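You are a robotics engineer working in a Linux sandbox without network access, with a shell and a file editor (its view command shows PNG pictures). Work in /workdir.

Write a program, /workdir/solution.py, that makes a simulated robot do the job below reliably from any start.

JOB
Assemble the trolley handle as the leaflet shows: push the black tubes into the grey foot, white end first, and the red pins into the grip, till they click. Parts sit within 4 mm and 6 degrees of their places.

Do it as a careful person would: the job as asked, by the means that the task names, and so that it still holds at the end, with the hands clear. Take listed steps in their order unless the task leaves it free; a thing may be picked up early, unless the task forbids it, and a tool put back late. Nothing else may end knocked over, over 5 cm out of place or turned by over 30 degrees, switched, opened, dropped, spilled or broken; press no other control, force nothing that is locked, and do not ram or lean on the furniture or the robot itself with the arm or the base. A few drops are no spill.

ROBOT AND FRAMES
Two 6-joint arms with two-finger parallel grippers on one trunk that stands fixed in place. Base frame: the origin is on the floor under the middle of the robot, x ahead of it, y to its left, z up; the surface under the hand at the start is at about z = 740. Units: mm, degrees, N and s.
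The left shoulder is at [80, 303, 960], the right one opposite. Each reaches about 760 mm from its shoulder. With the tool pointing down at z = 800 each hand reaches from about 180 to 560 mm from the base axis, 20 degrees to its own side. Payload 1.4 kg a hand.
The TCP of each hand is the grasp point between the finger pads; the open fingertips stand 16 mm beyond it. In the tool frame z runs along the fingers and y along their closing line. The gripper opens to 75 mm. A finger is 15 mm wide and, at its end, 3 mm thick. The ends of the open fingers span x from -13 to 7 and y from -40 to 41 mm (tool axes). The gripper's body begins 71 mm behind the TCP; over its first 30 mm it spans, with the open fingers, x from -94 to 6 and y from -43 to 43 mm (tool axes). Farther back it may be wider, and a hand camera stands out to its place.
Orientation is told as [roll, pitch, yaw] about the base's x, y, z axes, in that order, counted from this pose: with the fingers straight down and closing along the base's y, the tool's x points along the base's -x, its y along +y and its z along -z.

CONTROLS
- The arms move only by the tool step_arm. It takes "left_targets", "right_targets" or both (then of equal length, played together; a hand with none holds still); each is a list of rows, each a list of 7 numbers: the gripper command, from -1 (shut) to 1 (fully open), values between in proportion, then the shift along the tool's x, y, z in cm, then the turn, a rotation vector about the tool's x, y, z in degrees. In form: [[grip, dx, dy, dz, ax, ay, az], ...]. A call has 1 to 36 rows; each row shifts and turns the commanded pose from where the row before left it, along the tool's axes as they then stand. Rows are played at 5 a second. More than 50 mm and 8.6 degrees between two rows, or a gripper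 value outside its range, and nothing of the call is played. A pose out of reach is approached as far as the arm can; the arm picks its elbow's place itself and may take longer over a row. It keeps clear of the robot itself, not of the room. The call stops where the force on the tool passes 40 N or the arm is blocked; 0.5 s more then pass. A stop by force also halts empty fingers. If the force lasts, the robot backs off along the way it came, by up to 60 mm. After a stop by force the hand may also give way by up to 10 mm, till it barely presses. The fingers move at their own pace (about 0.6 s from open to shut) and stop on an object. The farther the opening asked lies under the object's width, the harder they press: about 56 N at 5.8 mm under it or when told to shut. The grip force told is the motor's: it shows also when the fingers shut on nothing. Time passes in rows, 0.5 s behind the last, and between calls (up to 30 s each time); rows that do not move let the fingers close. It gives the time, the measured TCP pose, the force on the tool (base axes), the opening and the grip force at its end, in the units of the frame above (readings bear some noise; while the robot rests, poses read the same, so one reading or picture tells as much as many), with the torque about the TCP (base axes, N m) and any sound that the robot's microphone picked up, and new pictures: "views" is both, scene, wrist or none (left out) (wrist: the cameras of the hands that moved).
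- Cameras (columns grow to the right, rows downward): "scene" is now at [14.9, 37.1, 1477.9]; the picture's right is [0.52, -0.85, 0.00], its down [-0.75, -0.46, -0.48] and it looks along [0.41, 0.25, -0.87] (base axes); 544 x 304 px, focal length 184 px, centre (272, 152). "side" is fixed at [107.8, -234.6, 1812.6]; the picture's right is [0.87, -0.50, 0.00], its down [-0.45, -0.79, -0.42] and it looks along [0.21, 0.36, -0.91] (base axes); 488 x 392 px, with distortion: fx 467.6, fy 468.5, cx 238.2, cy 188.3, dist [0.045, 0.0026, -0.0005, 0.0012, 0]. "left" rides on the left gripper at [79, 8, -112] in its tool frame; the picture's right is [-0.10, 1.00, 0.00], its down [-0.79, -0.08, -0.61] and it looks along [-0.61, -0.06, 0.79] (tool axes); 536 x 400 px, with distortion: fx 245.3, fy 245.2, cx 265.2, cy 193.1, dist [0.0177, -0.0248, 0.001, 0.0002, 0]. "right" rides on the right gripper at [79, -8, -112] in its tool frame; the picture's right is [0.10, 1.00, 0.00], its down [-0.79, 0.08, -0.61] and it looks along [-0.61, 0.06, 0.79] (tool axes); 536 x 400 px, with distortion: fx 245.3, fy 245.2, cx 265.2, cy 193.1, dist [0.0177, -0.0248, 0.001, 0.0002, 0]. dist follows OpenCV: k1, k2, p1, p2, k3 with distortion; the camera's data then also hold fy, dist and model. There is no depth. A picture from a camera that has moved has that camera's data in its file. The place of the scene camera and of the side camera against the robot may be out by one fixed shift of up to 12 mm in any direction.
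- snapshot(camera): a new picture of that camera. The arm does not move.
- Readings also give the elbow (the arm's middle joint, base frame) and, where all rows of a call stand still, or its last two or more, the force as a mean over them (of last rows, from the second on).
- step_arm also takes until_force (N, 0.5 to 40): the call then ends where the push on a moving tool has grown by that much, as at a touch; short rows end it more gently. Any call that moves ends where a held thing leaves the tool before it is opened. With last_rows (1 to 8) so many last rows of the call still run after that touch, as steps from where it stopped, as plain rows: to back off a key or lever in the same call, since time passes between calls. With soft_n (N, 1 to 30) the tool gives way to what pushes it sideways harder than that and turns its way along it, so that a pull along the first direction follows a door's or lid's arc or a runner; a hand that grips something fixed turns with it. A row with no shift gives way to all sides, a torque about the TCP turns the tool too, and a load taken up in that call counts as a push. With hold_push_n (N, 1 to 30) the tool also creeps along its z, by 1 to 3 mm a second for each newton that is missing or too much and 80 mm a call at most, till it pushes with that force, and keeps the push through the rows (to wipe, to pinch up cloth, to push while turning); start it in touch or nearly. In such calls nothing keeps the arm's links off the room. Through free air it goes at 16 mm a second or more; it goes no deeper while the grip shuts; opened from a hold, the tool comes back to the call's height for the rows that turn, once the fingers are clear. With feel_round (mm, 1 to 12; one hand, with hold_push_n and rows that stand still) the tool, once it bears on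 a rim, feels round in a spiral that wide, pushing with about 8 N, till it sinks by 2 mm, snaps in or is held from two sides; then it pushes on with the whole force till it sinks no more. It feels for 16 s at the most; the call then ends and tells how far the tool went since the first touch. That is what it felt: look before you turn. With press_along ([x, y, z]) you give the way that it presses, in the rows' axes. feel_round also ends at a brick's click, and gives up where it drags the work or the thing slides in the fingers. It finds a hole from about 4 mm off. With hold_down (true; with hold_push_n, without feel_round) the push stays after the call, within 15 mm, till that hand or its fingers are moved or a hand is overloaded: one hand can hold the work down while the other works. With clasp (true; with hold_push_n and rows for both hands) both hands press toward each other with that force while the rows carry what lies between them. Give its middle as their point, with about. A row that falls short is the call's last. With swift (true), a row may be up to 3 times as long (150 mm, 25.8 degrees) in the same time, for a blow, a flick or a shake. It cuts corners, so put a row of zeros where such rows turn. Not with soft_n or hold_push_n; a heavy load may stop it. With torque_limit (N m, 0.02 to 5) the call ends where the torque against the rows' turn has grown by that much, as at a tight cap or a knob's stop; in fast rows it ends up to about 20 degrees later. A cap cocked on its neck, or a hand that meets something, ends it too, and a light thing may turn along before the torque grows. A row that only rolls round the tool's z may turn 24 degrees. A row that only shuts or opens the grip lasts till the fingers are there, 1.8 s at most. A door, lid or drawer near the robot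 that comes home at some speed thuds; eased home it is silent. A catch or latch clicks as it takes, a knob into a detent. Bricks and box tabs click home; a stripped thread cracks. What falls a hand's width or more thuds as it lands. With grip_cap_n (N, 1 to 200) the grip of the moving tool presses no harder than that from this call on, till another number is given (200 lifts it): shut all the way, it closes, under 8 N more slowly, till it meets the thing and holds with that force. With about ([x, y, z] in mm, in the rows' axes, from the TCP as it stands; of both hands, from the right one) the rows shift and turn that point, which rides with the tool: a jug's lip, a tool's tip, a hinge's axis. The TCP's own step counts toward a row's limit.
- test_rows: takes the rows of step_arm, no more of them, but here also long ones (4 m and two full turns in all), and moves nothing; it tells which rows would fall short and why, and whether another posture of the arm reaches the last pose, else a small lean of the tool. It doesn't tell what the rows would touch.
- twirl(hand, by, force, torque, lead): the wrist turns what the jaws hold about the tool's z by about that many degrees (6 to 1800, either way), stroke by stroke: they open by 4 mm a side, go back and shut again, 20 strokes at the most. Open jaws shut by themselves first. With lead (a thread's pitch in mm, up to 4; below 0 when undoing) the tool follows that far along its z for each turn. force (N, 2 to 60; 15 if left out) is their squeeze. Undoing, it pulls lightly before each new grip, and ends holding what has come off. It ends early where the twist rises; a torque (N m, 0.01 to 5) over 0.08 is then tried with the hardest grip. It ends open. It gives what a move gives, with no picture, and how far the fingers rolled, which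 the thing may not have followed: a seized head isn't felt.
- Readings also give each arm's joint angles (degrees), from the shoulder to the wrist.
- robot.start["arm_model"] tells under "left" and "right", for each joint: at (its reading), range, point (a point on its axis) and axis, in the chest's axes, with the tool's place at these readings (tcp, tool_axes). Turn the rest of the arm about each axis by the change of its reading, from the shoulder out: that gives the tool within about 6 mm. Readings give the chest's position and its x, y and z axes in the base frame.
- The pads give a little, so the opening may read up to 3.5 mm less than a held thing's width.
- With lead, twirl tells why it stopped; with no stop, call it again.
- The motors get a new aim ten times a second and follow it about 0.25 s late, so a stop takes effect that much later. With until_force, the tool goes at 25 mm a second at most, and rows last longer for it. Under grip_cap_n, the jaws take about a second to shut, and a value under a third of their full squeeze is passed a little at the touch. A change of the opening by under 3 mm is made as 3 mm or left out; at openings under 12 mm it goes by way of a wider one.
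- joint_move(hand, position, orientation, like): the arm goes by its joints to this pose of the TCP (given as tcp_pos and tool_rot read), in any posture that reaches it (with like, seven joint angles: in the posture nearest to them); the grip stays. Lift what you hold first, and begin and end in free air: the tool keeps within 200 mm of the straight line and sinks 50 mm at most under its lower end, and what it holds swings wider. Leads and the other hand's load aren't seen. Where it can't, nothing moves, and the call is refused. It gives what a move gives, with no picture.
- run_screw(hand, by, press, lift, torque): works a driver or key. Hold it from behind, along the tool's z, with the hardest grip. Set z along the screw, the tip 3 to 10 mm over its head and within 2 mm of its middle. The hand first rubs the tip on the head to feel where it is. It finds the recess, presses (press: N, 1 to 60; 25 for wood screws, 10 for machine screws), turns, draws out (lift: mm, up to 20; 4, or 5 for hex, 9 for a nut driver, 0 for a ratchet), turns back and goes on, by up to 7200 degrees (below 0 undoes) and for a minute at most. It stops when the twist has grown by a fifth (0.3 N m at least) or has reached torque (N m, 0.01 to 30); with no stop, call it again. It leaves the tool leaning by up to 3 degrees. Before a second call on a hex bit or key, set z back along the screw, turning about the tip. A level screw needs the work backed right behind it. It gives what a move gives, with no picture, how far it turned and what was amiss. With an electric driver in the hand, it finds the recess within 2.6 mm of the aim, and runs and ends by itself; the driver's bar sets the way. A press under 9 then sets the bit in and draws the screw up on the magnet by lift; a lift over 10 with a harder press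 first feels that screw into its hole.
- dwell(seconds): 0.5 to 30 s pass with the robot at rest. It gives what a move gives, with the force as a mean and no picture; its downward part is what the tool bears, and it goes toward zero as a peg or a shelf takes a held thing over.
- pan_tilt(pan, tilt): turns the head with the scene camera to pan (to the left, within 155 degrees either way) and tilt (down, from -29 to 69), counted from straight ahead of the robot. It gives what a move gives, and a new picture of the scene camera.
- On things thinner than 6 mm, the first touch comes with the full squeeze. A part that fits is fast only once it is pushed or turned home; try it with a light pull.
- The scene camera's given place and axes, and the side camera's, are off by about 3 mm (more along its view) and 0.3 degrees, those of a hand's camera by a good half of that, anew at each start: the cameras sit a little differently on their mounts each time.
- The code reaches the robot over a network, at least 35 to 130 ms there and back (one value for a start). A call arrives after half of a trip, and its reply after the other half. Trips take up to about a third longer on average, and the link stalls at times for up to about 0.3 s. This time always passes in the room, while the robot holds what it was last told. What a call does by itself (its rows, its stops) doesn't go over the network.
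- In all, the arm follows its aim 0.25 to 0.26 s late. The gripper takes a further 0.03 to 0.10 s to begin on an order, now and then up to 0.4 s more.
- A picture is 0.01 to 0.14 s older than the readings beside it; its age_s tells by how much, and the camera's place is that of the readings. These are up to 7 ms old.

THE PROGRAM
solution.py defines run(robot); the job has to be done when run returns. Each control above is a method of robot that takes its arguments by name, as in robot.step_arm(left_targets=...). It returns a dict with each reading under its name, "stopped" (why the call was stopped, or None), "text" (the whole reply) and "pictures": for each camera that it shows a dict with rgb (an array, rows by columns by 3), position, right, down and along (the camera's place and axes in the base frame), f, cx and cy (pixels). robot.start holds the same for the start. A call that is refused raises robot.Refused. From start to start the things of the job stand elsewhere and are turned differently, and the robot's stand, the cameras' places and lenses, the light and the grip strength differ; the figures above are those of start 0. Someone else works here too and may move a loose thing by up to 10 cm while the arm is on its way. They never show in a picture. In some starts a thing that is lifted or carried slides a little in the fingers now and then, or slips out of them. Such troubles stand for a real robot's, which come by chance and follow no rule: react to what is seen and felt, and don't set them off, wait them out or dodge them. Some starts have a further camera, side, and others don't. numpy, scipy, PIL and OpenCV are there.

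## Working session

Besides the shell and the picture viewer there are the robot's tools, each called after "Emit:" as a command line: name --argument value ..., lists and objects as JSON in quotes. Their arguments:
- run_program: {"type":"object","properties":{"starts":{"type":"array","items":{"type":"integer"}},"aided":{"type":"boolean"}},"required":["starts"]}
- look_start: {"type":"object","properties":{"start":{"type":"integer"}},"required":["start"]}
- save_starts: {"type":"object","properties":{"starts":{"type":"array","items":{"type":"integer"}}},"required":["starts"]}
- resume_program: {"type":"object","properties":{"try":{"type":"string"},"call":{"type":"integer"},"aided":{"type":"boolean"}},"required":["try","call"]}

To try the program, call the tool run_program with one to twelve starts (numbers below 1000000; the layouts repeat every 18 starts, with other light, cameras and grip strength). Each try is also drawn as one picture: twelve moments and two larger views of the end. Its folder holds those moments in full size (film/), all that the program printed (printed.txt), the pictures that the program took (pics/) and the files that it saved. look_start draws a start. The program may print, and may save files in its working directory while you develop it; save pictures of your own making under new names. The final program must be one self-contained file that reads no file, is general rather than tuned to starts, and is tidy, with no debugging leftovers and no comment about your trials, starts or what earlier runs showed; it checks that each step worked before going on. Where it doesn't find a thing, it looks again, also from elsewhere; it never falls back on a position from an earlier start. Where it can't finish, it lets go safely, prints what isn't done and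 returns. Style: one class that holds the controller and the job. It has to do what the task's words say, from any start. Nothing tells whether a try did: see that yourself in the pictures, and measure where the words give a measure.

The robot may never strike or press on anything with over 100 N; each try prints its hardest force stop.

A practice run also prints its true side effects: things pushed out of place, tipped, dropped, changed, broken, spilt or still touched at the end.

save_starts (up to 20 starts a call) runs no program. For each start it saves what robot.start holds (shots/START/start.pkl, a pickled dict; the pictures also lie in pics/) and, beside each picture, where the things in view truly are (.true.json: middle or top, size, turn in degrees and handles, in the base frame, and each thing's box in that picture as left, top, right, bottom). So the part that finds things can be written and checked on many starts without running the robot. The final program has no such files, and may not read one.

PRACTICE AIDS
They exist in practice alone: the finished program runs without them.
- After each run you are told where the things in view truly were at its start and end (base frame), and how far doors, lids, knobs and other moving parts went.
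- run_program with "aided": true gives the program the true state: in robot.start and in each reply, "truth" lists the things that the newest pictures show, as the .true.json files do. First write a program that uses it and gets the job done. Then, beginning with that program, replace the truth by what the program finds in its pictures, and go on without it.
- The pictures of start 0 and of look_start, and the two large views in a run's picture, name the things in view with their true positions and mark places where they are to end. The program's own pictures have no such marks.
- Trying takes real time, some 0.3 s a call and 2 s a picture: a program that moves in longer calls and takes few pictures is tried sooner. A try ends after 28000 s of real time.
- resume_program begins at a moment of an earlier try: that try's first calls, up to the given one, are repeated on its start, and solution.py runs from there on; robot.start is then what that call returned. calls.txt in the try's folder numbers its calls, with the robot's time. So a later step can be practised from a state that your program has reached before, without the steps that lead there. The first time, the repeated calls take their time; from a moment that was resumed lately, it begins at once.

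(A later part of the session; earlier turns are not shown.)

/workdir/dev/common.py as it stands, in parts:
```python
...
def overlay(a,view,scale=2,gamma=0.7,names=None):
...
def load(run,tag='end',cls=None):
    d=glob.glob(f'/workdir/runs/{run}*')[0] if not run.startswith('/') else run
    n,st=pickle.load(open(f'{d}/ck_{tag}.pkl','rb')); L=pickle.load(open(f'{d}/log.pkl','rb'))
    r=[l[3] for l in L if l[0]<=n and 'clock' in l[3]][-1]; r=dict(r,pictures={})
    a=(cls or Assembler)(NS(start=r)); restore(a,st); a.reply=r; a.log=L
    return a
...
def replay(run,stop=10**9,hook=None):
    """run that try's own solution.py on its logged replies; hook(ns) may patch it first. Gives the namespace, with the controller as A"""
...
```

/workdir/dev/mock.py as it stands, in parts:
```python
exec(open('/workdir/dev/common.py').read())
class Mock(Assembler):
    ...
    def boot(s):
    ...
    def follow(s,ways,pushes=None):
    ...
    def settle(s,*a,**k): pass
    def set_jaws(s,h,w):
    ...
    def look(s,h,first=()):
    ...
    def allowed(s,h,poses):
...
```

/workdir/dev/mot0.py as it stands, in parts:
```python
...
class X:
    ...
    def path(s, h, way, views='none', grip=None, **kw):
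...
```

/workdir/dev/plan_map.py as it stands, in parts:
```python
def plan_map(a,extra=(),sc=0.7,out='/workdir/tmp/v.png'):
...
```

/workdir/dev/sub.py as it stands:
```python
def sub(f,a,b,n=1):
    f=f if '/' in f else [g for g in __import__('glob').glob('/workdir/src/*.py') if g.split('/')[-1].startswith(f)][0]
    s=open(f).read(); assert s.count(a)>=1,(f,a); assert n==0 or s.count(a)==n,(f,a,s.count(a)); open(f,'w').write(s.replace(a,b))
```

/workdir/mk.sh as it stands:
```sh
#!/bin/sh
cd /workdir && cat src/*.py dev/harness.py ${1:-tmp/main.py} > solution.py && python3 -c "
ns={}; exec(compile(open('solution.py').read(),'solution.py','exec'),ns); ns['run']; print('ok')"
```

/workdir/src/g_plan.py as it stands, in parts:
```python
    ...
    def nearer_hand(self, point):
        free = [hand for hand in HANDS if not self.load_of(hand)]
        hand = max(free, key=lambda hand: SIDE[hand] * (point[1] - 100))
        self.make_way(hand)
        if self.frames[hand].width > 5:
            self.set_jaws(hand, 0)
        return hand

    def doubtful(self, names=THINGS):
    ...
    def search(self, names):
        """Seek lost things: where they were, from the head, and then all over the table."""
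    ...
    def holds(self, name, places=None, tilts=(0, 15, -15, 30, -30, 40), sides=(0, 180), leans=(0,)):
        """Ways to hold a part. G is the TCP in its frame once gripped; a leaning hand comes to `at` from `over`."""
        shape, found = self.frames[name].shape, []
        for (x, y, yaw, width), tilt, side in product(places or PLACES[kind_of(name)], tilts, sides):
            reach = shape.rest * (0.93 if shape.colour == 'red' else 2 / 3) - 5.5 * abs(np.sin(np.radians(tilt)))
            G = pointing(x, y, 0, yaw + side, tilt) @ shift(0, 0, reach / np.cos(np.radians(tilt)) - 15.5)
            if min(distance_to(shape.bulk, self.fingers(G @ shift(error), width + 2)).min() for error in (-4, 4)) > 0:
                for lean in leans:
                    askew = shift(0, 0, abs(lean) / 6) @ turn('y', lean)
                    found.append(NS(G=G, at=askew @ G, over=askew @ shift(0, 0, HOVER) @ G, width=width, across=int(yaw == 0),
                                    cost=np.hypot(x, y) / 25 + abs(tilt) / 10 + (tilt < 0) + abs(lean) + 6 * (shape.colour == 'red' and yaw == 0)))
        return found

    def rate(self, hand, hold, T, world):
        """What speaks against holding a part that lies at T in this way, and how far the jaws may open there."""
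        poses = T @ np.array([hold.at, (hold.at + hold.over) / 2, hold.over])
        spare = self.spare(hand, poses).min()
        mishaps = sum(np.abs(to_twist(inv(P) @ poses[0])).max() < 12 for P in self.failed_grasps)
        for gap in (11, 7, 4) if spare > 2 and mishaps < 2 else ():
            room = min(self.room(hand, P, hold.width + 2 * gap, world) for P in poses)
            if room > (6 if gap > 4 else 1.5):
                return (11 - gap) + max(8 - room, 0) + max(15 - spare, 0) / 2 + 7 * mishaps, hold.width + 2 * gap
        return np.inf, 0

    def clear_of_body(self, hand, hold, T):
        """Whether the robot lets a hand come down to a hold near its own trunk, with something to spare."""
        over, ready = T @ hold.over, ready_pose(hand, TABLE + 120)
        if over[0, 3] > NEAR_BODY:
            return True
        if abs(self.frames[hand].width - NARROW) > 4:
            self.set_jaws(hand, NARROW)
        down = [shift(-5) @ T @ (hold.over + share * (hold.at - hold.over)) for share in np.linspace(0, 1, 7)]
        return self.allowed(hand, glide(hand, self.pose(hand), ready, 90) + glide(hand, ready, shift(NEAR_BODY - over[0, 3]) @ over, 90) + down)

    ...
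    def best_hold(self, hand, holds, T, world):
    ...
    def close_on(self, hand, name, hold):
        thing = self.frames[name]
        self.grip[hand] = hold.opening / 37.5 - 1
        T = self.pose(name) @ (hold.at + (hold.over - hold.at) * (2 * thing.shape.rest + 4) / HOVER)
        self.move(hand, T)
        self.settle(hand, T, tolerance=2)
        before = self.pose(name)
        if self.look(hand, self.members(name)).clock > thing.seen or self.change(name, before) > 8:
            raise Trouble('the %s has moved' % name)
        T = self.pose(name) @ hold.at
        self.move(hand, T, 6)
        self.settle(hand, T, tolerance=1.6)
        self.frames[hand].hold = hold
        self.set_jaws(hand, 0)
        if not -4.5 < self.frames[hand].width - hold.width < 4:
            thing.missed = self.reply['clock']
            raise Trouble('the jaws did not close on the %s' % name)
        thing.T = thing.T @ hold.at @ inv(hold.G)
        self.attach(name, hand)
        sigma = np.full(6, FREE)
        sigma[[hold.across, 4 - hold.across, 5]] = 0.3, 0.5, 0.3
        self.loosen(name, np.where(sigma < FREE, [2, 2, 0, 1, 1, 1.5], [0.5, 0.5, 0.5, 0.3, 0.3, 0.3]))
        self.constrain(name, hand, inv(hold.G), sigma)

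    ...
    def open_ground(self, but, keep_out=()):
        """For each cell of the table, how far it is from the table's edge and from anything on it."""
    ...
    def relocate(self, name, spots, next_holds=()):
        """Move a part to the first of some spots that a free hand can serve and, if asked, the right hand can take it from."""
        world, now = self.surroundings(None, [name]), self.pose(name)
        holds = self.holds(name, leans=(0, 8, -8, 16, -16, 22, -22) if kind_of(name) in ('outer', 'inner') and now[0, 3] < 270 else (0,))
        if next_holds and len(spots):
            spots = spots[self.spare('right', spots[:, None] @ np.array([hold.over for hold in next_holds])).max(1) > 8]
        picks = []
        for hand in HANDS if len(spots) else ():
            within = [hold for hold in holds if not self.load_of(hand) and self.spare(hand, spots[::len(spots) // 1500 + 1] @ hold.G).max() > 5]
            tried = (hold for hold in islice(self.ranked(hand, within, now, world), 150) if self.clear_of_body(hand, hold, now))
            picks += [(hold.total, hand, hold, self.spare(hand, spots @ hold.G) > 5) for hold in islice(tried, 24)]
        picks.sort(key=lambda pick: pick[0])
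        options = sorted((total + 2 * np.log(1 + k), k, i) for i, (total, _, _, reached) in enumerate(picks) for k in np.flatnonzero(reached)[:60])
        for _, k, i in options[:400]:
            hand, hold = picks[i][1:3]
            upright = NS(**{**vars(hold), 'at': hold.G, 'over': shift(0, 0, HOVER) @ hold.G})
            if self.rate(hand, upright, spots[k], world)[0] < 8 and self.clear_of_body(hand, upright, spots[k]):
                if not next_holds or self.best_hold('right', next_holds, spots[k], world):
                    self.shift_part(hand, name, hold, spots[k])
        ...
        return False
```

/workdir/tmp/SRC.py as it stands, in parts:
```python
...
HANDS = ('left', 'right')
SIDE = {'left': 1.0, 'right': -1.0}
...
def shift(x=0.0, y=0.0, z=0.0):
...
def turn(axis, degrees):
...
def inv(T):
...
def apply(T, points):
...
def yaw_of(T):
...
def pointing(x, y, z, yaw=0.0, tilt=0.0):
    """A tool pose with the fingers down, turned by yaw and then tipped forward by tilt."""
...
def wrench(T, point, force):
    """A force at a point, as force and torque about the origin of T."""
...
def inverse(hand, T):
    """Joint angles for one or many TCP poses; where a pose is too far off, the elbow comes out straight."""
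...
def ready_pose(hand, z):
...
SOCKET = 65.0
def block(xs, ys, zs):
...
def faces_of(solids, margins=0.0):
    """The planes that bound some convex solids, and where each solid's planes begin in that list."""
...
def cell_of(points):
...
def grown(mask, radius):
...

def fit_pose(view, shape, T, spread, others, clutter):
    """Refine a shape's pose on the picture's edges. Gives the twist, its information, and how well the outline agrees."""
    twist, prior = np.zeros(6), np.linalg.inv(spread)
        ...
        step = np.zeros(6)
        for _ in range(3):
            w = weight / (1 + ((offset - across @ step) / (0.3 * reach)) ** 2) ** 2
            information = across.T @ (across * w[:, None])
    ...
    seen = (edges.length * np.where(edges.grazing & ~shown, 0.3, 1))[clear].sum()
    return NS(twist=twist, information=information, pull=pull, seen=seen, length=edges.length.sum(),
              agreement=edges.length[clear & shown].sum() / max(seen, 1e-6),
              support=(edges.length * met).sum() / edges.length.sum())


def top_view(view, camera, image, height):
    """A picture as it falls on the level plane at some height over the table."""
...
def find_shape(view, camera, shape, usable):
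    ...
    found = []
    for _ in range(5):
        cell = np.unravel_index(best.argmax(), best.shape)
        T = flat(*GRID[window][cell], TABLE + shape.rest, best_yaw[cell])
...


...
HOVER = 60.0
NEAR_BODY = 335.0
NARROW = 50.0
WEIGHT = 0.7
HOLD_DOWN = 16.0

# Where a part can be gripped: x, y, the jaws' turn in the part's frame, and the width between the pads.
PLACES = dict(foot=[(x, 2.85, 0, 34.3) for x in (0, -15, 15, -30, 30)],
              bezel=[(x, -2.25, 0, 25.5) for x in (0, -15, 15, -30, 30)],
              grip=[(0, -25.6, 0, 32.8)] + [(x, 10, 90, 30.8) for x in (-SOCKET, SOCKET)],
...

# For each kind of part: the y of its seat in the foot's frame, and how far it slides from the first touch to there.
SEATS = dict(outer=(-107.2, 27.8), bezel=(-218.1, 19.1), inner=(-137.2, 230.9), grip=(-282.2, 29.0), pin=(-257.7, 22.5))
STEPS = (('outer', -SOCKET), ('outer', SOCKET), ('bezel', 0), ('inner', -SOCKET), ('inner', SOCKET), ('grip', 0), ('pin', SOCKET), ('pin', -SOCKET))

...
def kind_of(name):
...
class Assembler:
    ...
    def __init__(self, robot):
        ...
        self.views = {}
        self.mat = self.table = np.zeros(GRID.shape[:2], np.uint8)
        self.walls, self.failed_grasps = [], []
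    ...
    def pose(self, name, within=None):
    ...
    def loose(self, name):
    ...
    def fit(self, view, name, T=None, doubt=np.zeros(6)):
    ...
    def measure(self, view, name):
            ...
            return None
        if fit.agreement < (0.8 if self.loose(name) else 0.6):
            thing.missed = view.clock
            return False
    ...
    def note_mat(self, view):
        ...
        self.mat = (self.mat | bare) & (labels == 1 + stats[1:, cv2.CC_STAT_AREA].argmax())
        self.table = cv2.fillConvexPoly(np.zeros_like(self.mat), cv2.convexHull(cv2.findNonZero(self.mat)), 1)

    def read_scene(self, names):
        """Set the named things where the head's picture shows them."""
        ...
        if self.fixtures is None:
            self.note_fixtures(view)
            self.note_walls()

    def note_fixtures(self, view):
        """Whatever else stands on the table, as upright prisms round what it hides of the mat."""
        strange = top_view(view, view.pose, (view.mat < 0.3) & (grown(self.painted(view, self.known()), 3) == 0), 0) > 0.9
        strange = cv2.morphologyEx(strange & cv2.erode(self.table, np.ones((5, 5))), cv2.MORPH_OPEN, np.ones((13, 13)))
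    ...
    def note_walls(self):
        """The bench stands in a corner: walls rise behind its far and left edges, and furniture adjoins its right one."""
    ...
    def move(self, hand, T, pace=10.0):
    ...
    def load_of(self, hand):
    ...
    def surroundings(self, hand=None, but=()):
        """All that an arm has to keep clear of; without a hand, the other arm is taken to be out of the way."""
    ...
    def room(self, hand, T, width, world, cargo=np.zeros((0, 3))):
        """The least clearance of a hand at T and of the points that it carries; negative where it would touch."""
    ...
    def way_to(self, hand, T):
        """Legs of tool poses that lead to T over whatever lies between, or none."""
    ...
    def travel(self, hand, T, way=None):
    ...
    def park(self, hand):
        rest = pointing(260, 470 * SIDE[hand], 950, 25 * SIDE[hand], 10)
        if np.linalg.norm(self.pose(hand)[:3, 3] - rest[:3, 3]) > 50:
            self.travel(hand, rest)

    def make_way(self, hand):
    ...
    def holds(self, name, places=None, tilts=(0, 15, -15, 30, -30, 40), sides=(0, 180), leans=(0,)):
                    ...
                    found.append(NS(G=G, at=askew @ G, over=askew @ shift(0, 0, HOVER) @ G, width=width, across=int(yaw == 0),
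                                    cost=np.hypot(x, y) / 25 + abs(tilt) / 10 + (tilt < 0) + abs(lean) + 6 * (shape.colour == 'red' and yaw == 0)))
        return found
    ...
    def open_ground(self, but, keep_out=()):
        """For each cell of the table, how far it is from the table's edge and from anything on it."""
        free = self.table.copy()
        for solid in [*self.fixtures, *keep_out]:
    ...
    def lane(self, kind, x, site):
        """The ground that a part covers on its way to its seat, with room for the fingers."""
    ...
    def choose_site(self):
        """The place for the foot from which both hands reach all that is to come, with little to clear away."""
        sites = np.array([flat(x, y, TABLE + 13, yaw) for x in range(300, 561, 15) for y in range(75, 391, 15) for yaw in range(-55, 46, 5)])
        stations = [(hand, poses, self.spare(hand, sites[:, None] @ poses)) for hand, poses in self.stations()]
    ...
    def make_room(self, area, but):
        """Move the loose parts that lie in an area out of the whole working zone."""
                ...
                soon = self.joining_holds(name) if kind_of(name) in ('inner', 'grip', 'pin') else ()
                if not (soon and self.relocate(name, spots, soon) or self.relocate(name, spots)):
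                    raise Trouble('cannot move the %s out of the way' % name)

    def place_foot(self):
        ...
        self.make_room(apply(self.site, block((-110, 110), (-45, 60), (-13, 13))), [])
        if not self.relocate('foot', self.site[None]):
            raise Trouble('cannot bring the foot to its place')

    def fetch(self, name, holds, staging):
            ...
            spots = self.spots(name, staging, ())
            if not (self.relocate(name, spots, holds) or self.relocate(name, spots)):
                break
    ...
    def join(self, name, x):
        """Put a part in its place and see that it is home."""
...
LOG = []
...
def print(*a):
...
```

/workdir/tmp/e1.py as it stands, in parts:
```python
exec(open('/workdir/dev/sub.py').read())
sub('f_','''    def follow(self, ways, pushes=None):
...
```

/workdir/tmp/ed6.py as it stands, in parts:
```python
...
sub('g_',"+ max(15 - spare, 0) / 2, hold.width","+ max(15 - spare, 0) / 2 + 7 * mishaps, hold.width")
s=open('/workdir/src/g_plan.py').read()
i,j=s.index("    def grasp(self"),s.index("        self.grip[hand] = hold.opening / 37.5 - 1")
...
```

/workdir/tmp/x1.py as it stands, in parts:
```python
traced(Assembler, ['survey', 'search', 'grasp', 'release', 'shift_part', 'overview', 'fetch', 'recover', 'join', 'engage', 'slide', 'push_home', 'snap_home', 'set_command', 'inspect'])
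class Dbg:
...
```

View /workdir/tmp/v.png

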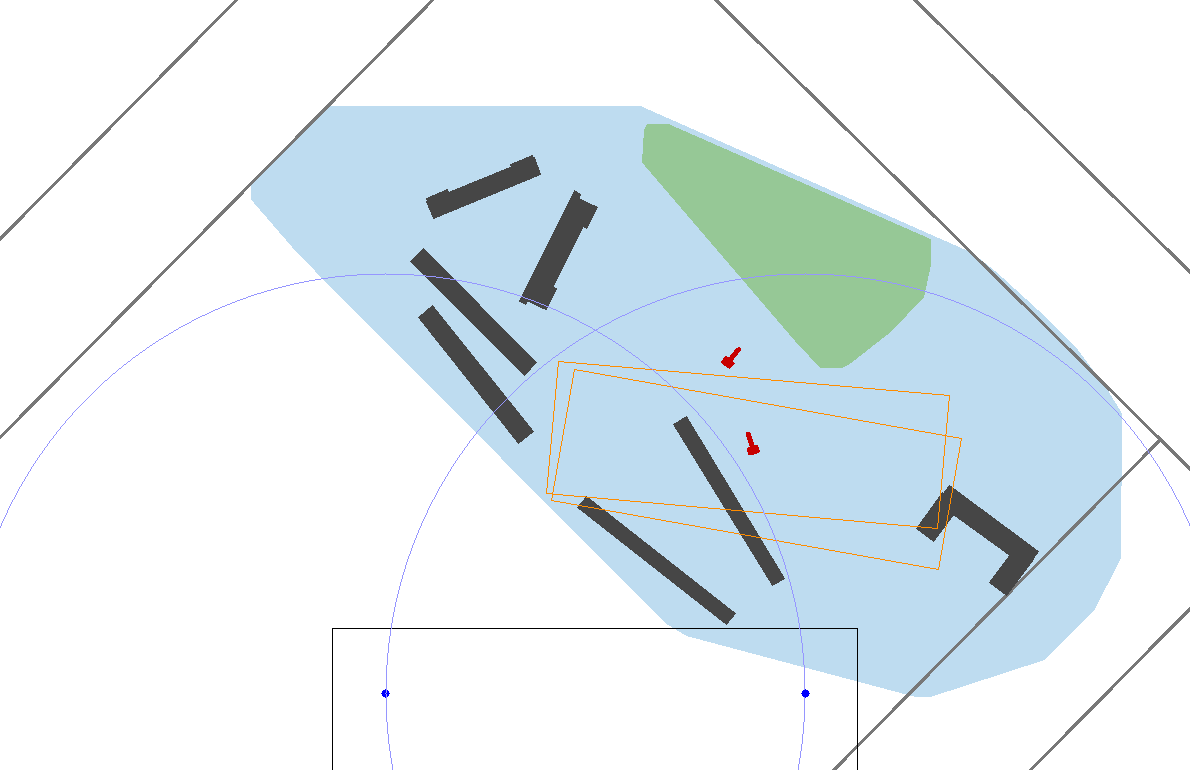

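```bash
cd /workdir && cat > tmp/e2.py <<'E'
exec(open('/workdir/dev/sub.py').read())
sub('e_','''cv2.convexHull(cv2.findNonZero(self.mat)), 1)
''','''cv2.convexHull(cv2.findNonZero(self.mat)), 1)
        self.note_walls()
''')
sub('e_','''            self.note_fixtures(view)
            self.note_walls()
''','''            self.note_fixtures(view)
''')
sub('h_','''for y in range(75, 391, 15) for yaw in range(-55, 46, 5)''','''for y in range(-45, 391, 15) for yaw in range(-45, 46, 5)''')
sub('g_','''        """Ways to hold a part. G is the TCP in its frame once gripped; a leaning hand comes to `at` from `over`."""''',
'''        """Ways to hold a part. G is the TCP in its frame once gripped; the hand, which may lean, comes by way of `over` and `near` to `at`."""''')
sub('g_','''                    found.append(NS(G=G, at=askew @ G, over=askew @ shift(0, 0, HOVER) @ G, width=width, across=int(yaw == 0),
''','''                    near, over = shift(0, 0, 2 * shape.rest + 4), shift(2 * lean, 0, HOVER - 1.2 * abs(lean))
                    found.append(NS(G=G, at=askew @ G, near=askew @ near @ G, over=askew @ over @ G, width=width, across=int(yaw == 0),
''')
sub('g_','''        poses = T @ np.array([hold.at, (hold.at + hold.over) / 2, hold.over])
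''','''        poses = T @ np.array([hold.at, hold.near, hold.over])
''')
sub('g_','''        if abs(self.frames[hand].width - NARROW) > 4:
            self.set_jaws(hand, NARROW)
        down = [shift(-5) @ T @ (hold.over + share * (hold.at - hold.over)) for share in np.linspace(0, 1, 7)]
''','''        self.make_way(hand)
        if abs(self.frames[hand].width - NARROW) > 4:
            self.set_jaws(hand, NARROW)
        down = [shift(-5) @ T @ (A + share * (B - A)) for A, B in ((hold.over, hold.near), (hold.near, hold.at)) for share in (0, 0.33, 0.67, 1)]
''')
sub('g_','''        T = self.pose(name) @ (hold.at + (hold.over - hold.at) * (2 * thing.shape.rest + 4) / HOVER)
''','''        T = self.pose(name) @ hold.near
''')
sub('g_','''            upright = NS(**{**vars(hold), 'at': hold.G, 'over': shift(0, 0, HOVER) @ hold.G})
''','''            upright = NS(at=hold.G, near=shift(0, 0, HOVER / 2) @ hold.G, over=shift(0, 0, HOVER) @ hold.G, width=hold.width)
''')
open('/workdir/src/g_plan.py','a').write('''
    def drag(self, name):
        """Draw a part that no hand can take toward one of them, with the shut fingertips pressed on its top. Tells whether there was a way."""
        thing, T, world, ground = self.frames[name], self.pose(name), self.surroundings(None, [name]), self.open_ground([name])
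        points, options = apply(T, [(x, y, thing.shape.rest) for x, y in TOPS[kind_of(name)]]), []
        for hand, point, swing in product([hand for hand in HANDS if not self.load_of(hand)], points, (0, 25, -25, 50, -50)):
            way = turn('z', swing)[:3, :2] @ (ready_pose(hand, 0)[:2, 3] - point[:2])
            way *= 110 / np.linalg.norm(way)
            if ground[cell_of(apply(T, thing.shape.skin)[:, None] + np.outer((0.3, 0.65, 1), way))].min() > 6:
                for yaw, tilt, roll in product(range(-180, 180, 30), (15, 35, 45, 55), (0, 90, -90)):
                    start = pointing(*point, yaw, tilt) @ turn('z', roll) @ shift(0, 0, -16)
                    poses = np.array([shift(0, 0, 25) @ start, start, shift(*way) @ start])
                    spare = self.spare(hand, poses).min()
                    options += [(abs(swing) / 5 + tilt / 5 + max(25 - spare, 0), hand, poses, way)] * (spare > 8)
        for _, hand, (over, start, end), way in sorted(options, key=lambda option: option[0])[:60]:
            if min(self.room(hand, P, 0, world) for P in (start, end)) < 8:
                continue
            self.make_way(hand)
            self.set_jaws(hand, 0)
            route = self.way_to(hand, over)
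            if route and self.allowed(hand, sum(route, []) + [start, end]):
                self.travel(hand, over, route)
                self.look(hand, [name])
                start = self.pose(name) @ inv(T) @ start
                self.move(hand, shift(0, 0, 4) @ start, 5)
                self.settle(hand, shift(0, 0, 4) @ start, (0, 0, 16), 2)
                thing.missed = self.reply['clock']
                poses = [shift(*way * share) @ start for share in np.r_[0, 0, 0, np.linspace(0, 1, 16), 1, 1]]
                forces = np.r_[2, 4, np.full(17, 5), 2, 0]
                self.follow({hand: poses}, {hand: [wrench(P, apply(P, (0, 0, 16)), (0, 0, -force)) for P, force in zip(poses, forces)]})
                self.move(hand, shift(0, 0, 30) @ self.pose(hand))
                thing.T, thing.missed = shift(*way / 2) @ thing.T, self.reply['clock']
                self.search([name])
                return True
        return False
''')
sub('d_','''

# For each kind of part: the y''','''
# Where a part has a flat top to put the fingertips on.
TOPS = dict.fromkeys(('foot', 'bezel', 'grip'), [(-SOCKET, 0), (SOCKET, 0)])
TOPS.update(outer=[(0, y) for y in (-95, 0, 95)], inner=[(0, y) for y in (-105, 0, 105)], pin=[])

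# For each kind of part: the y''')
sub('h_','''        for _ in range(3):
            if self.best_hold('right',''','''        for _ in range(5):
            if self.best_hold('right',''')
sub('h_','''self.relocate(name, spots, holds) or self.relocate(name, spots)):''','''self.relocate(name, spots, holds) or self.relocate(name, spots) or self.drag(name)):''')
sub('h_','''self.relocate(name, spots, soon) or self.relocate(name, spots)):''','''self.relocate(name, spots, soon) or self.relocate(name, spots)):
                    self.drag(name)''')
sub('h_','''        if not self.relocate('foot', self.site[None]):
''','''        if not self.relocate('foot', self.site[None]):
            self.drag('foot')
''')
E
python3 tmp/e2.py && ./mk.sh && cat > tmp/m17.py <<'E'
exec(open('/workdir/dev/mock.py').read()); exec(open('/workdir/dev/plan_map.py').read())
a=load('034_start17','survey',Mock).boot(); a.note_walls()
t=time.process_time()
try:
    a.place_foot(); print('site',a.site[:2,3],yaw_of(a.site),time.process_time()-t)
    for kind,x in STEPS[:2]:
        a.make_room(a.lane(kind,x,a.pose('foot')),['outer 1','outer 2'])
finally:
    print('\n'.join(LOG)); plan_map(a,[apply(a.site,block((-95,95),(-515,46),[0]))])
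E
python3 tmp/m17.py
```

```text
ok
Traceback (most recent call last):
  File "/workdir/tmp/m17.py", line 5, in <module>
    a.place_foot(); print('site',a.site[:2,3],yaw_of(a.site),time.process_time()-t)
    ~~~~~~~~~~~~^^
  File "/workdir/tmp/SRC.py", line 1621, in place_foot
    self.drag('foot')
    ~~~~~~~~~^^^^^^^^
  File "/workdir/tmp/SRC.py", line 1529, in drag
    options += [(abs(swing) / 5 + tilt / 5 + max(25 - spare, 0), hand, poses, way)] * (spare > 8)
               ~~~~~~~~~~~~~~~~~~~~~~~~~~~~~~~~~~~~~~~~~~~~~~~~~~~~~~~~~~~~~~~~~~~~~^~~~~~~~~~~~~
TypeError: can't multiply sequence by non-int of type 'numpy.bool'
```

View /workdir/tmp/v.png

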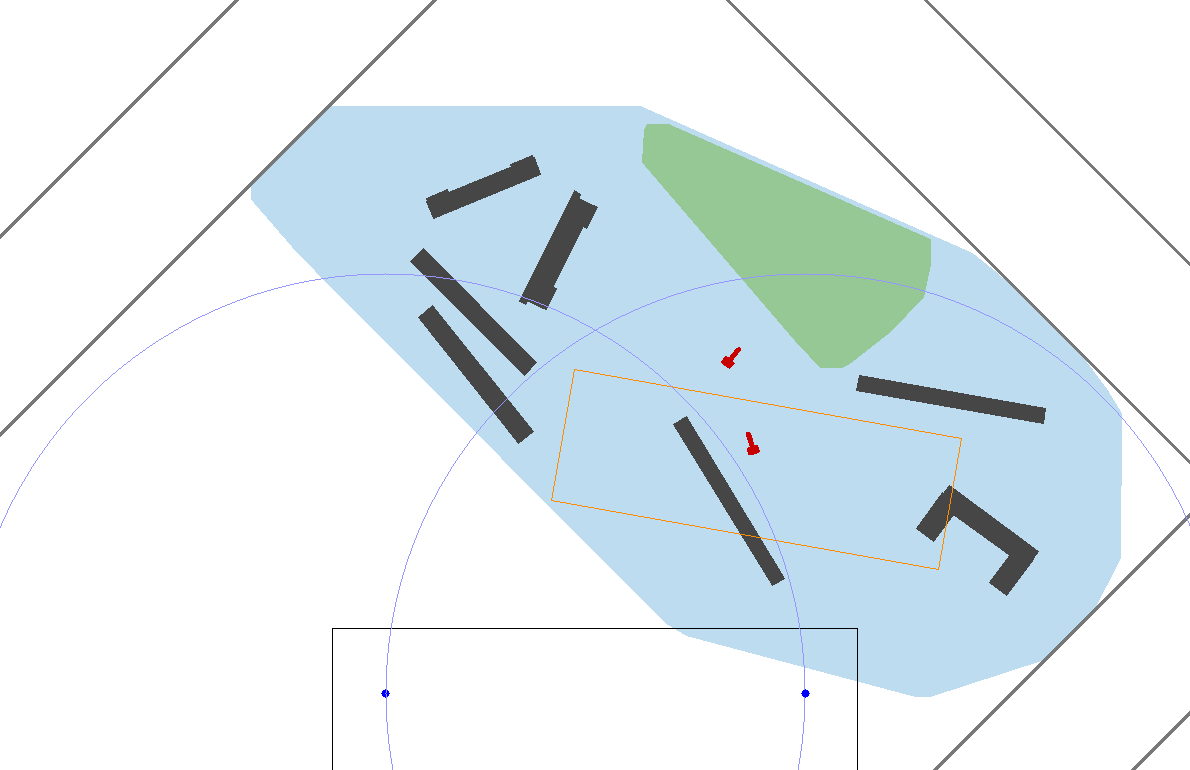

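```bash
cd /workdir && cat > tmp/e3.py <<'E'
exec(open('/workdir/dev/sub.py').read())
sub('g_','''                    options += [(abs(swing) / 5 + tilt / 5 + max(25 - spare, 0), hand, poses, way)] * (spare > 8)
''','''                    if spare > 8:
                        options.append((abs(swing) / 5 + tilt / 5 + max(25 - spare, 0), hand, poses, way))
''')
sub('d_','''foot=[(x, 2.85, 0, 34.3) for x in (0, -15, 15, -30, 30)],''','''foot=[(x, 2.85, 0, 34.3) for x in (0, -15, 15, -30, 30)] + [(x, 0, 0, 40) for x in (-SOCKET, SOCKET)],''')
sub('d_','''bezel=[(x, -2.25, 0, 25.5) for x in (0, -15, 15, -30, 30)],''','''bezel=[(x, -2.25, 0, 25.5) for x in (0, -15, 15, -30, 30)] + [(x, 0, 0, 30) for x in (-SOCKET, SOCKET)],''')
sub('g_','''cost=np.hypot(x, y) / 25 +''','''cost=np.hypot(x, y) / 25 + 4 * (abs(x) == SOCKET and yaw == 0) +''')
E
python3 tmp/e3.py && ./mk.sh && python3 tmp/m17.py; python3 tmp/t10.py | tail -12
```

```text
ok
site [420.   0.] -10.0 2.8960890279999996
PRINT site [420.   0.] -10.0 2.8960890279999996
left 756 74
0 19.5 43 [180.2 -22.  760.1] [-0.27, -0.01, -0.96] [ 67.4  45.8  94.8  45.7  73.9 -21.5]
25 26.3 29 [177.9  37.9 760.1] [-0.27, -0.01, -0.96] [ 63.9  36.9 111.8  38.5  74.3 -25.1]
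50 30.1 29 [179.2  11.2 760.9] [-0.25, -0.27, -0.93] [ 62.3  30.8 121.   21.5  68.2 -22.1]
72 37.2 29 [177.5  77.2 760.6] [-0.26, -0.65, -0.71] [ 44.   19.4 153.2 -12.3  48.4 -27.9]
73 38.3 29 [177.3  61.1 760.7] [-0.25, 0.49, -0.83] [ 68.9  57.4  86.8  69.8  85.5 -25.2]
right 756 64
0 22.0 43 [179.   38.  760.7] [-0.37, -0.01, -0.93] [ 66.2  48.3  91.   50.9  69.4 -27.9]
25 27.4 43 [181.8 -28.8 761.3] [-0.34, 0.49, -0.8] [ 51.9  24.  137.3   6.8  54.3 -30.3]
50 31.4 29 [182.8 -85.2 760.9] [-0.27, 0.25, -0.93] [ 52.8  20.3 138.4  19.6  67.4 -36.8]
62 36.3 43 [182.4 -45.1 761.3] [-0.3, -0.51, -0.8] [ 68.   58.9  84.3  73.1  84.  -32.4]
63 42.1 29 [183.8 -91.2 760.6] [-0.31, 0.63, -0.71] [ 36.9  18.3 152.7  -1.   45.5 -42.8]
```

View /workdir/tmp/v.png

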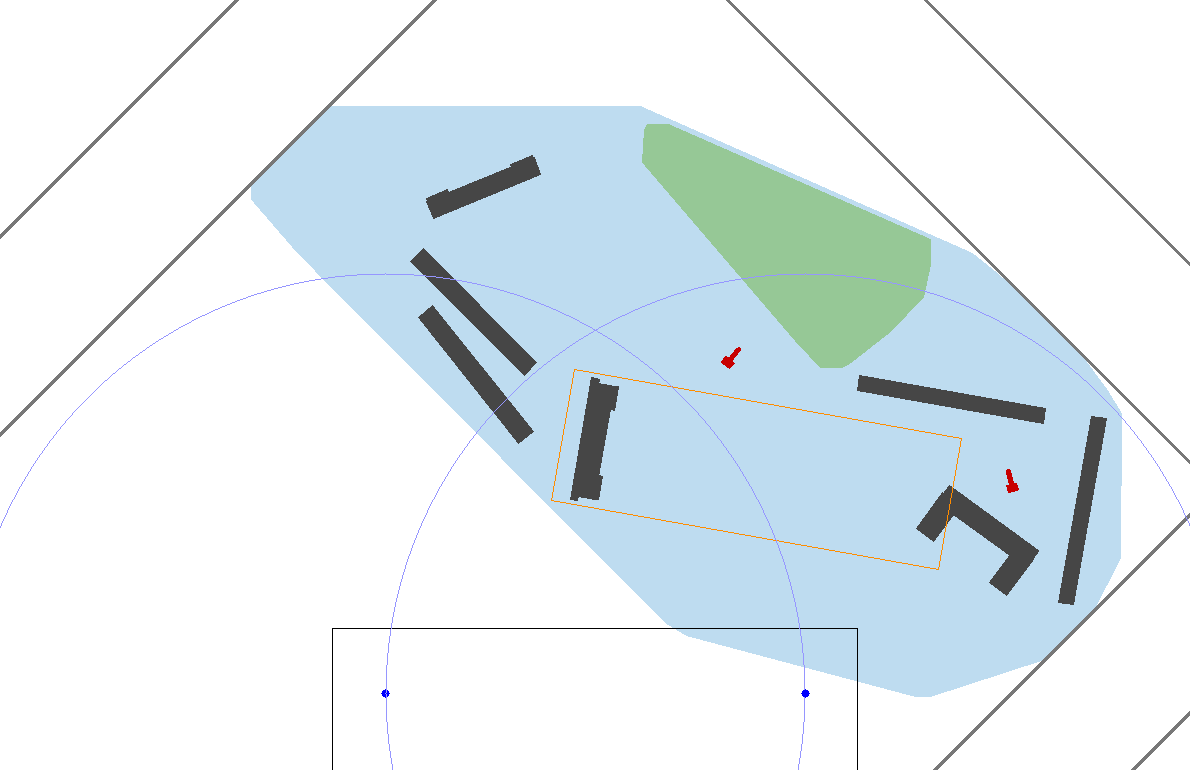

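```bash
cd /workdir && cat > tmp/t2.py <<'E'
exec(open('/workdir/dev/mock.py').read())
for r in sorted(glob.glob('/workdir/runs/03[0234]*/ck_survey.pkl')):
    a=load(os.path.dirname(r),'survey',Mock).boot(); a.note_walls()
    w=faces_of(a.walls)
    out=[]
    for h in HANDS:
        for T in (pointing(260,470*SIDE[h],950,25*SIDE[h],10),pointing(190,490*SIDE[h],975,45*SIDE[h],0)):
            out.append((int(a.room(h,T,75,w)),int(a.spare(h,T))))
    print(r[14:27],out)
print(inverse('left',pointing(190,490,975,45,0)),inverse('left',pointing(260,470,950,25,10)))
E
python3 tmp/t2.py | cut -c1-100; python3 dev/sheet.py tmp/v.png 2 1.8 runs/034_start17/pics/$(ls runs/034_start17/pics | grep scene.png | sed -n 2p) runs/033_start16/pics/006_scene.png
```

```text
030_start3/ck [(95, 24), (57, 9), (112, 23), (119, 8)]
030_start4/ck [(155, 21), (117, 7), (93, 23), (119, 9)]
030_start5/ck [(190, 25), (152, 11), (93, 21), (119, 7)]
030_start6/ck [(40, 22), (2, 7), (145, 23), (144, 9)]
032_start0/ck [(157, 19), (119, 4), (93, 21), (119, 7)]
032_start1/ck [(193, 23), (155, 8), (93, 22), (119, 8)]
032_start2/ck [(60, 19), (22, 4), (142, 25), (141, 11)]
032_start4/ck [(155, 21), (117, 7), (93, 23), (119, 9)]
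032_start8/ck [(98, 21), (60, 7), (112, 24), (119, 9)]
032_start9/ck [(145, 25), (107, 11), (93, 20), (119, 5)]
033_start0/ck [(155, 19), (117, 4), (93, 21), (119, 7)]
033_start11/c [(100, 22), (62, 8), (112, 21), (119, 7)]
033_start12/c [(143, 22), (105, 8), (93, 22), (119, 8)]
033_start13/c [(195, 17), (157, 2), (93, 24), (119, 9)]
033_start14/c [(195, 21), (157, 6), (93, 23), (119, 9)]
033_start15/c [(195, 22), (157, 8), (93, 25), (119, 11)]
033_start16/c [(55, 21), (17, 6), (140, 22), (139, 8)]
034_start10/c [(195, 24), (157, 9), (93, 24), (119, 10)]
034_start15/c [(196, 22), (158, 8), (93, 25), (119, 11)]
034_start17/c [(266, 22), (293, 8), (164, 24), (124, 10)]
034_start5/ck [(190, 25), (151, 11), (93, 21), (119, 7)]
034_start7/ck [(183, 23), (144, 8), (93, 22), (119, 8)]
[-53.9   0.3 105.4  74.3  90.   -8.9] [-39.6  -1.4 111.9  59.9  87.5 -14.4]
```

View /workdir/tmp/v.png

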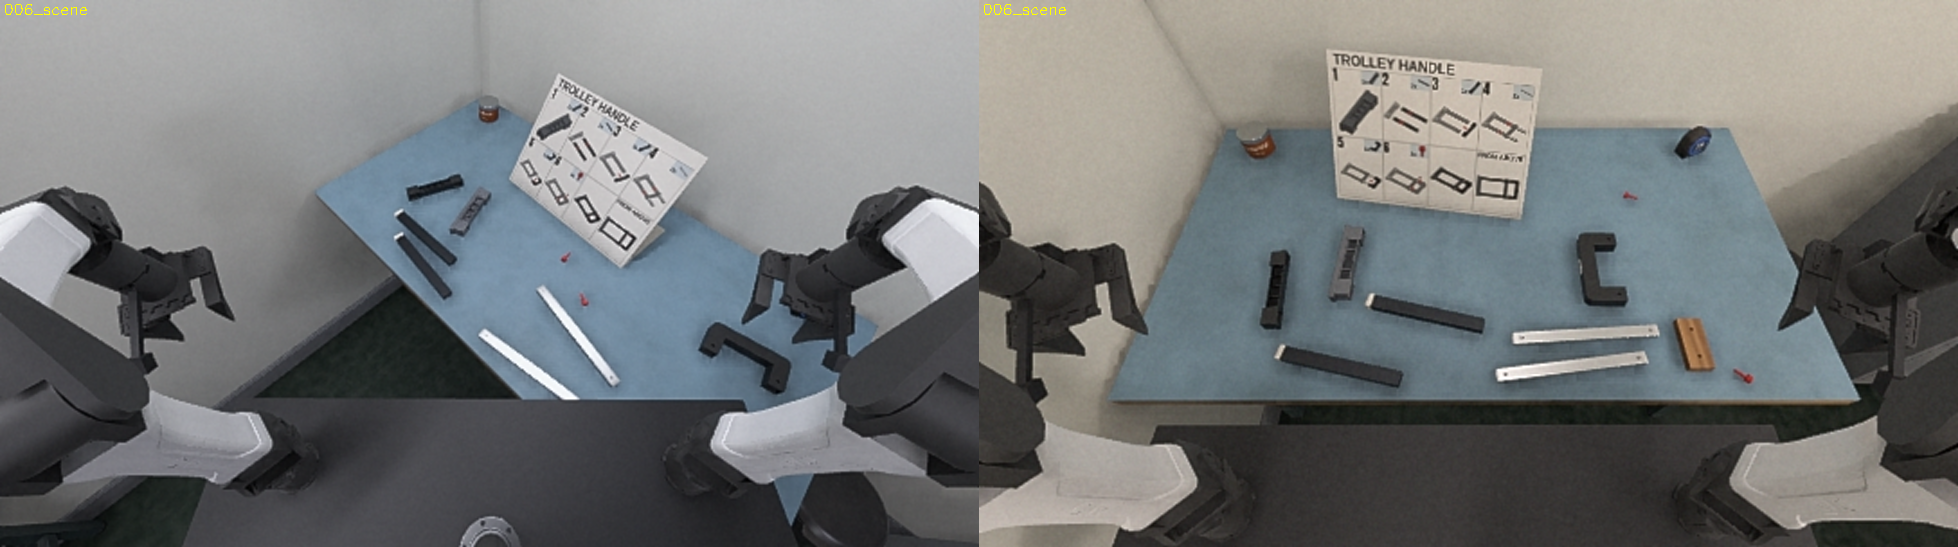

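```bash
cd /workdir && cat > tmp/e4.py <<'E'
exec(open('/workdir/dev/sub.py').read())
sub('e_','''        strange = top_view(view, view.pose, (view.mat < 0.3)''','''        self.surveyed = top_view(view, view.pose, grown(view.covered, 3) == 0, 0) > 0.9
        strange = top_view(view, view.pose, (view.mat < 0.3)''')
sub('d_','''self.mat = self.table = np''','''self.mat = self.table = self.surveyed = np''')
sub('g_','''how far it is from the table's edge and from anything on it."""
        free = self.table.copy()''','''how far it is from the table's edge, from ground not yet seen and from anything on it."""
        free = self.table & (self.mat | self.surveyed)''')
sub('f_','''        rest = pointing(260, 470 * SIDE[hand], 950, 25 * SIDE[hand], 10)
        if np.linalg.norm(self.pose(hand)[:3, 3] - rest[:3, 3]) > 50:
            self.travel(hand, rest)
''','''        if np.linalg.norm(self.pose(hand)[:3, 3] - PARKED[hand][:3]) > 50:
            self.travel(hand, pointing(*PARKED[hand]))
''')
sub('d_','''NARROW = 50.0
''','''NARROW = 50.0
PARKED = dict(left=(260, 470, 950, 25, 10), right=(225, -545, 960, -42, 20))
''')
E
python3 tmp/e4.py && ./mk.sh && cat > tmp/t2.py <<'E'
exec(open('/workdir/dev/mock.py').read())
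for r in sorted(glob.glob('/workdir/runs/03[04]*/ck_survey.pkl')):
    a=load(os.path.dirname(r),'survey',Mock).boot(); a.note_walls()
    w=faces_of(a.walls); T=pointing(*PARKED['right'])
    print(r[14:27],int(a.room('right',T,75,w)),int(a.spare('right',T)),end='; ')
E
python3 tmp/t2.py; cat > tmp/rs.py <<'E'
exec(open('/workdir/dev/common.py').read())
def hook(ns):
    C=ns['Assembler']; f=C.refind
    def g(a,view,name):
        r=f(a,view,name)
        if r: print('refind',a.robot.n,name,a.pose(name)[:3,3],round(yaw_of(a.pose(name)))); ims.append(overlay(a,view,1.5))
        return r
    C.refind=g
ims=[]
ns=replay('034_start10',47,hook)
cv2.imwrite('/workdir/tmp/v.png',np.hstack(ims[:3]))
E
python3 tmp/rs.py
```

```text
ok
refind 42 inner 2 [174.5  50.  746.5] 2
refind 47 outer 2 [184.2 262.  749. ] -9Traceback (most recent call last):
  File "/workdir/tmp/t2.py", line 5, in <module>
    print(r[14:27],int(a.room('right',T,75,w)),int(a.spare('right',T)),end='; ')
    ~~~~~^^^^^^^^^^^^^^^^^^^^^^^^^^^^^^^^^^^^^^^^^^^^^^^^^^^^^^^^^^^^^^^^^^^^^^^
TypeError: print() got an unexpected keyword argument 'end'
```

View /workdir/tmp/v.png

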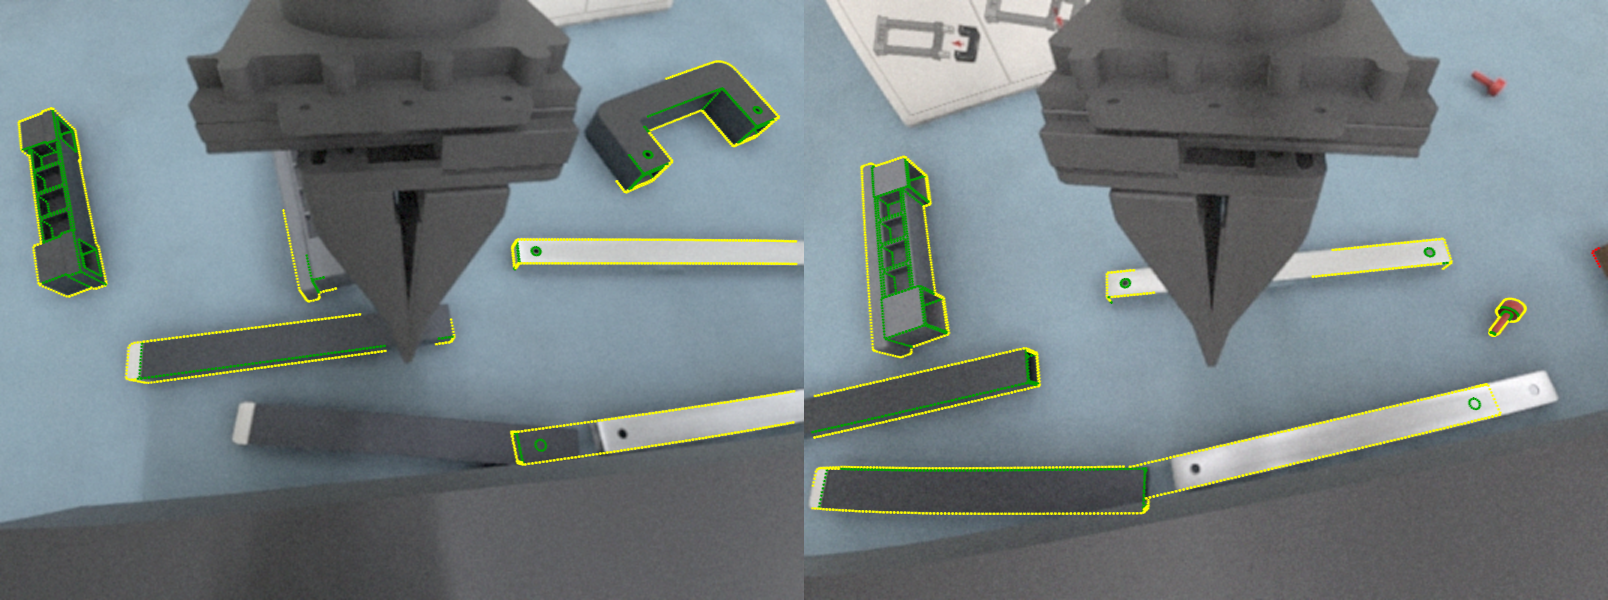

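```bash
cd /workdir && cat > tmp/e5.py <<'E'
exec(open('/workdir/dev/sub.py').read())
sub('c_','''    return NS(twist=twist, information=information, pull=pull, seen=seen, length=edges.length.sum(),
''','''    ends = [edges.length * (clear & (np.abs(shape.along[edges.index, 1]) < 0.1) & (s * edges.point[:, 1] > 100)) for s in (1, -1)]
    sharp = met & (weight > 0.5 * edges.length) | (contrast > 0.5)
    return NS(twist=twist, information=information, pull=pull, seen=seen, length=edges.length.sum(),
              ends=min([end @ sharp / end.sum() for end in ends if end.sum() > 12], default=1),
''')
E
python3 tmp/e5.py && cat > tmp/rs.py <<'E'
exec(open('/workdir/dev/common.py').read())
res=[];ims=[]
def hook(ns):
    C=ns['Assembler']; f=C.measure
    def g(a,view,name):
        r=f(a,view,name)
        if r and kind_of(name) in('inner','outer') and a.loose(name):
            keep=ns['fit_pose']; ns['fit_pose']=fit_pose
            T=a.pose(name,view.hand+' eye')
            fs=[a.fit(view,name,T@shift(0,d,0)) for d in (0,20,-20)]
            ns['fit_pose']=keep
            res.append([kind_of(name)=='inner']+[v for q in fs for v in ((q.agreement,q.ends) if q else (0,0))])
            if fs[0] and fs[0].ends<0.35: print(a.robot.n,name,round(fs[0].ends,2)); ims.append(overlay(a,view,1,names=[name]))
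        return r
    C.measure=g
for run,stop in [a.split(':') for a in sys.argv[1:]]:
    print(run); replay(run,int(stop),hook)
res=np.array(res)
for k in (0,1):
    r=res[res[:,0]==k]; print('inner' if k else 'outer',len(r),'good ends hist',np.histogram(r[:,2],np.linspace(0,1.001,11))[0])
    s=np.vstack([r[:,3:5],r[:,5:7]]); s=s[s[:,0]>=0.8]; print('   shifted & agreeing',len(s),np.histogram(s[:,1],np.linspace(0,1.001,11))[0])
ims=ims[:9]
while len(ims)%3: ims.append(ims[0]*0)
if ims: cv2.imwrite('/workdir/tmp/v.png',np.vstack([np.hstack(ims[i:i+3]) for i in range(0,len(ims),3)]))
E
timeout 550 python3 tmp/rs.py 034_start7:400 034_start15:300 034_start5:300 033_start12:200 033_start16:200
```

```text
034_start7
102 outer 1 0.23
111 inner 2 0.22
034_start15
034_start5
033_start12
033_start16
Trouble: the outer 2 is not where it was
outer 153 good ends hist [  0   0   1   0   0   1   1   1   7 142]
   shifted & agreeing 195 [124   7  10   9  13   5   0   0   0  27]
inner 153 good ends hist [  0   0   1   0   2   1  12  11  18 108]
   shifted & agreeing 230 [118  28  23  13   4   0   0   0   0  44]
```

```bash
cd /workdir && cat > tmp/e6.py <<'E'
exec(open('/workdir/dev/sub.py').read())
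sub('e_','''        if fit.agreement < (0.8 if self.loose(name) else 0.6):
''','''        if fit.agreement < 0.6 or self.loose(name) and (fit.agreement < 0.8 or fit.ends < 0.3):
''')
sub('c_','''Gives the twist, its information, and how well the outline agrees."""''','''Gives the twist, its information, and how well the outline and a tube's ends agree."""''')
E
python3 tmp/e6.py && sed -i "s/traced(Assembler, \['survey',/traced(Assembler, ['drag', 'survey',/" dev/harness.py && ./mk.sh && sed -i "s/,end='; ')/)/" tmp/t2.py && python3 tmp/t2.py | tr '\n' ';'
```

```text
ok
030_start3/ck 102 31;030_start4/ck 102 31;030_start5/ck 102 29;030_start6/ck 104 31;034_start10/c 102 32;034_start15/c 102 33;034_start17/c 110 32;034_start5/ck 102 29;034_start7/ck 102 30;
```

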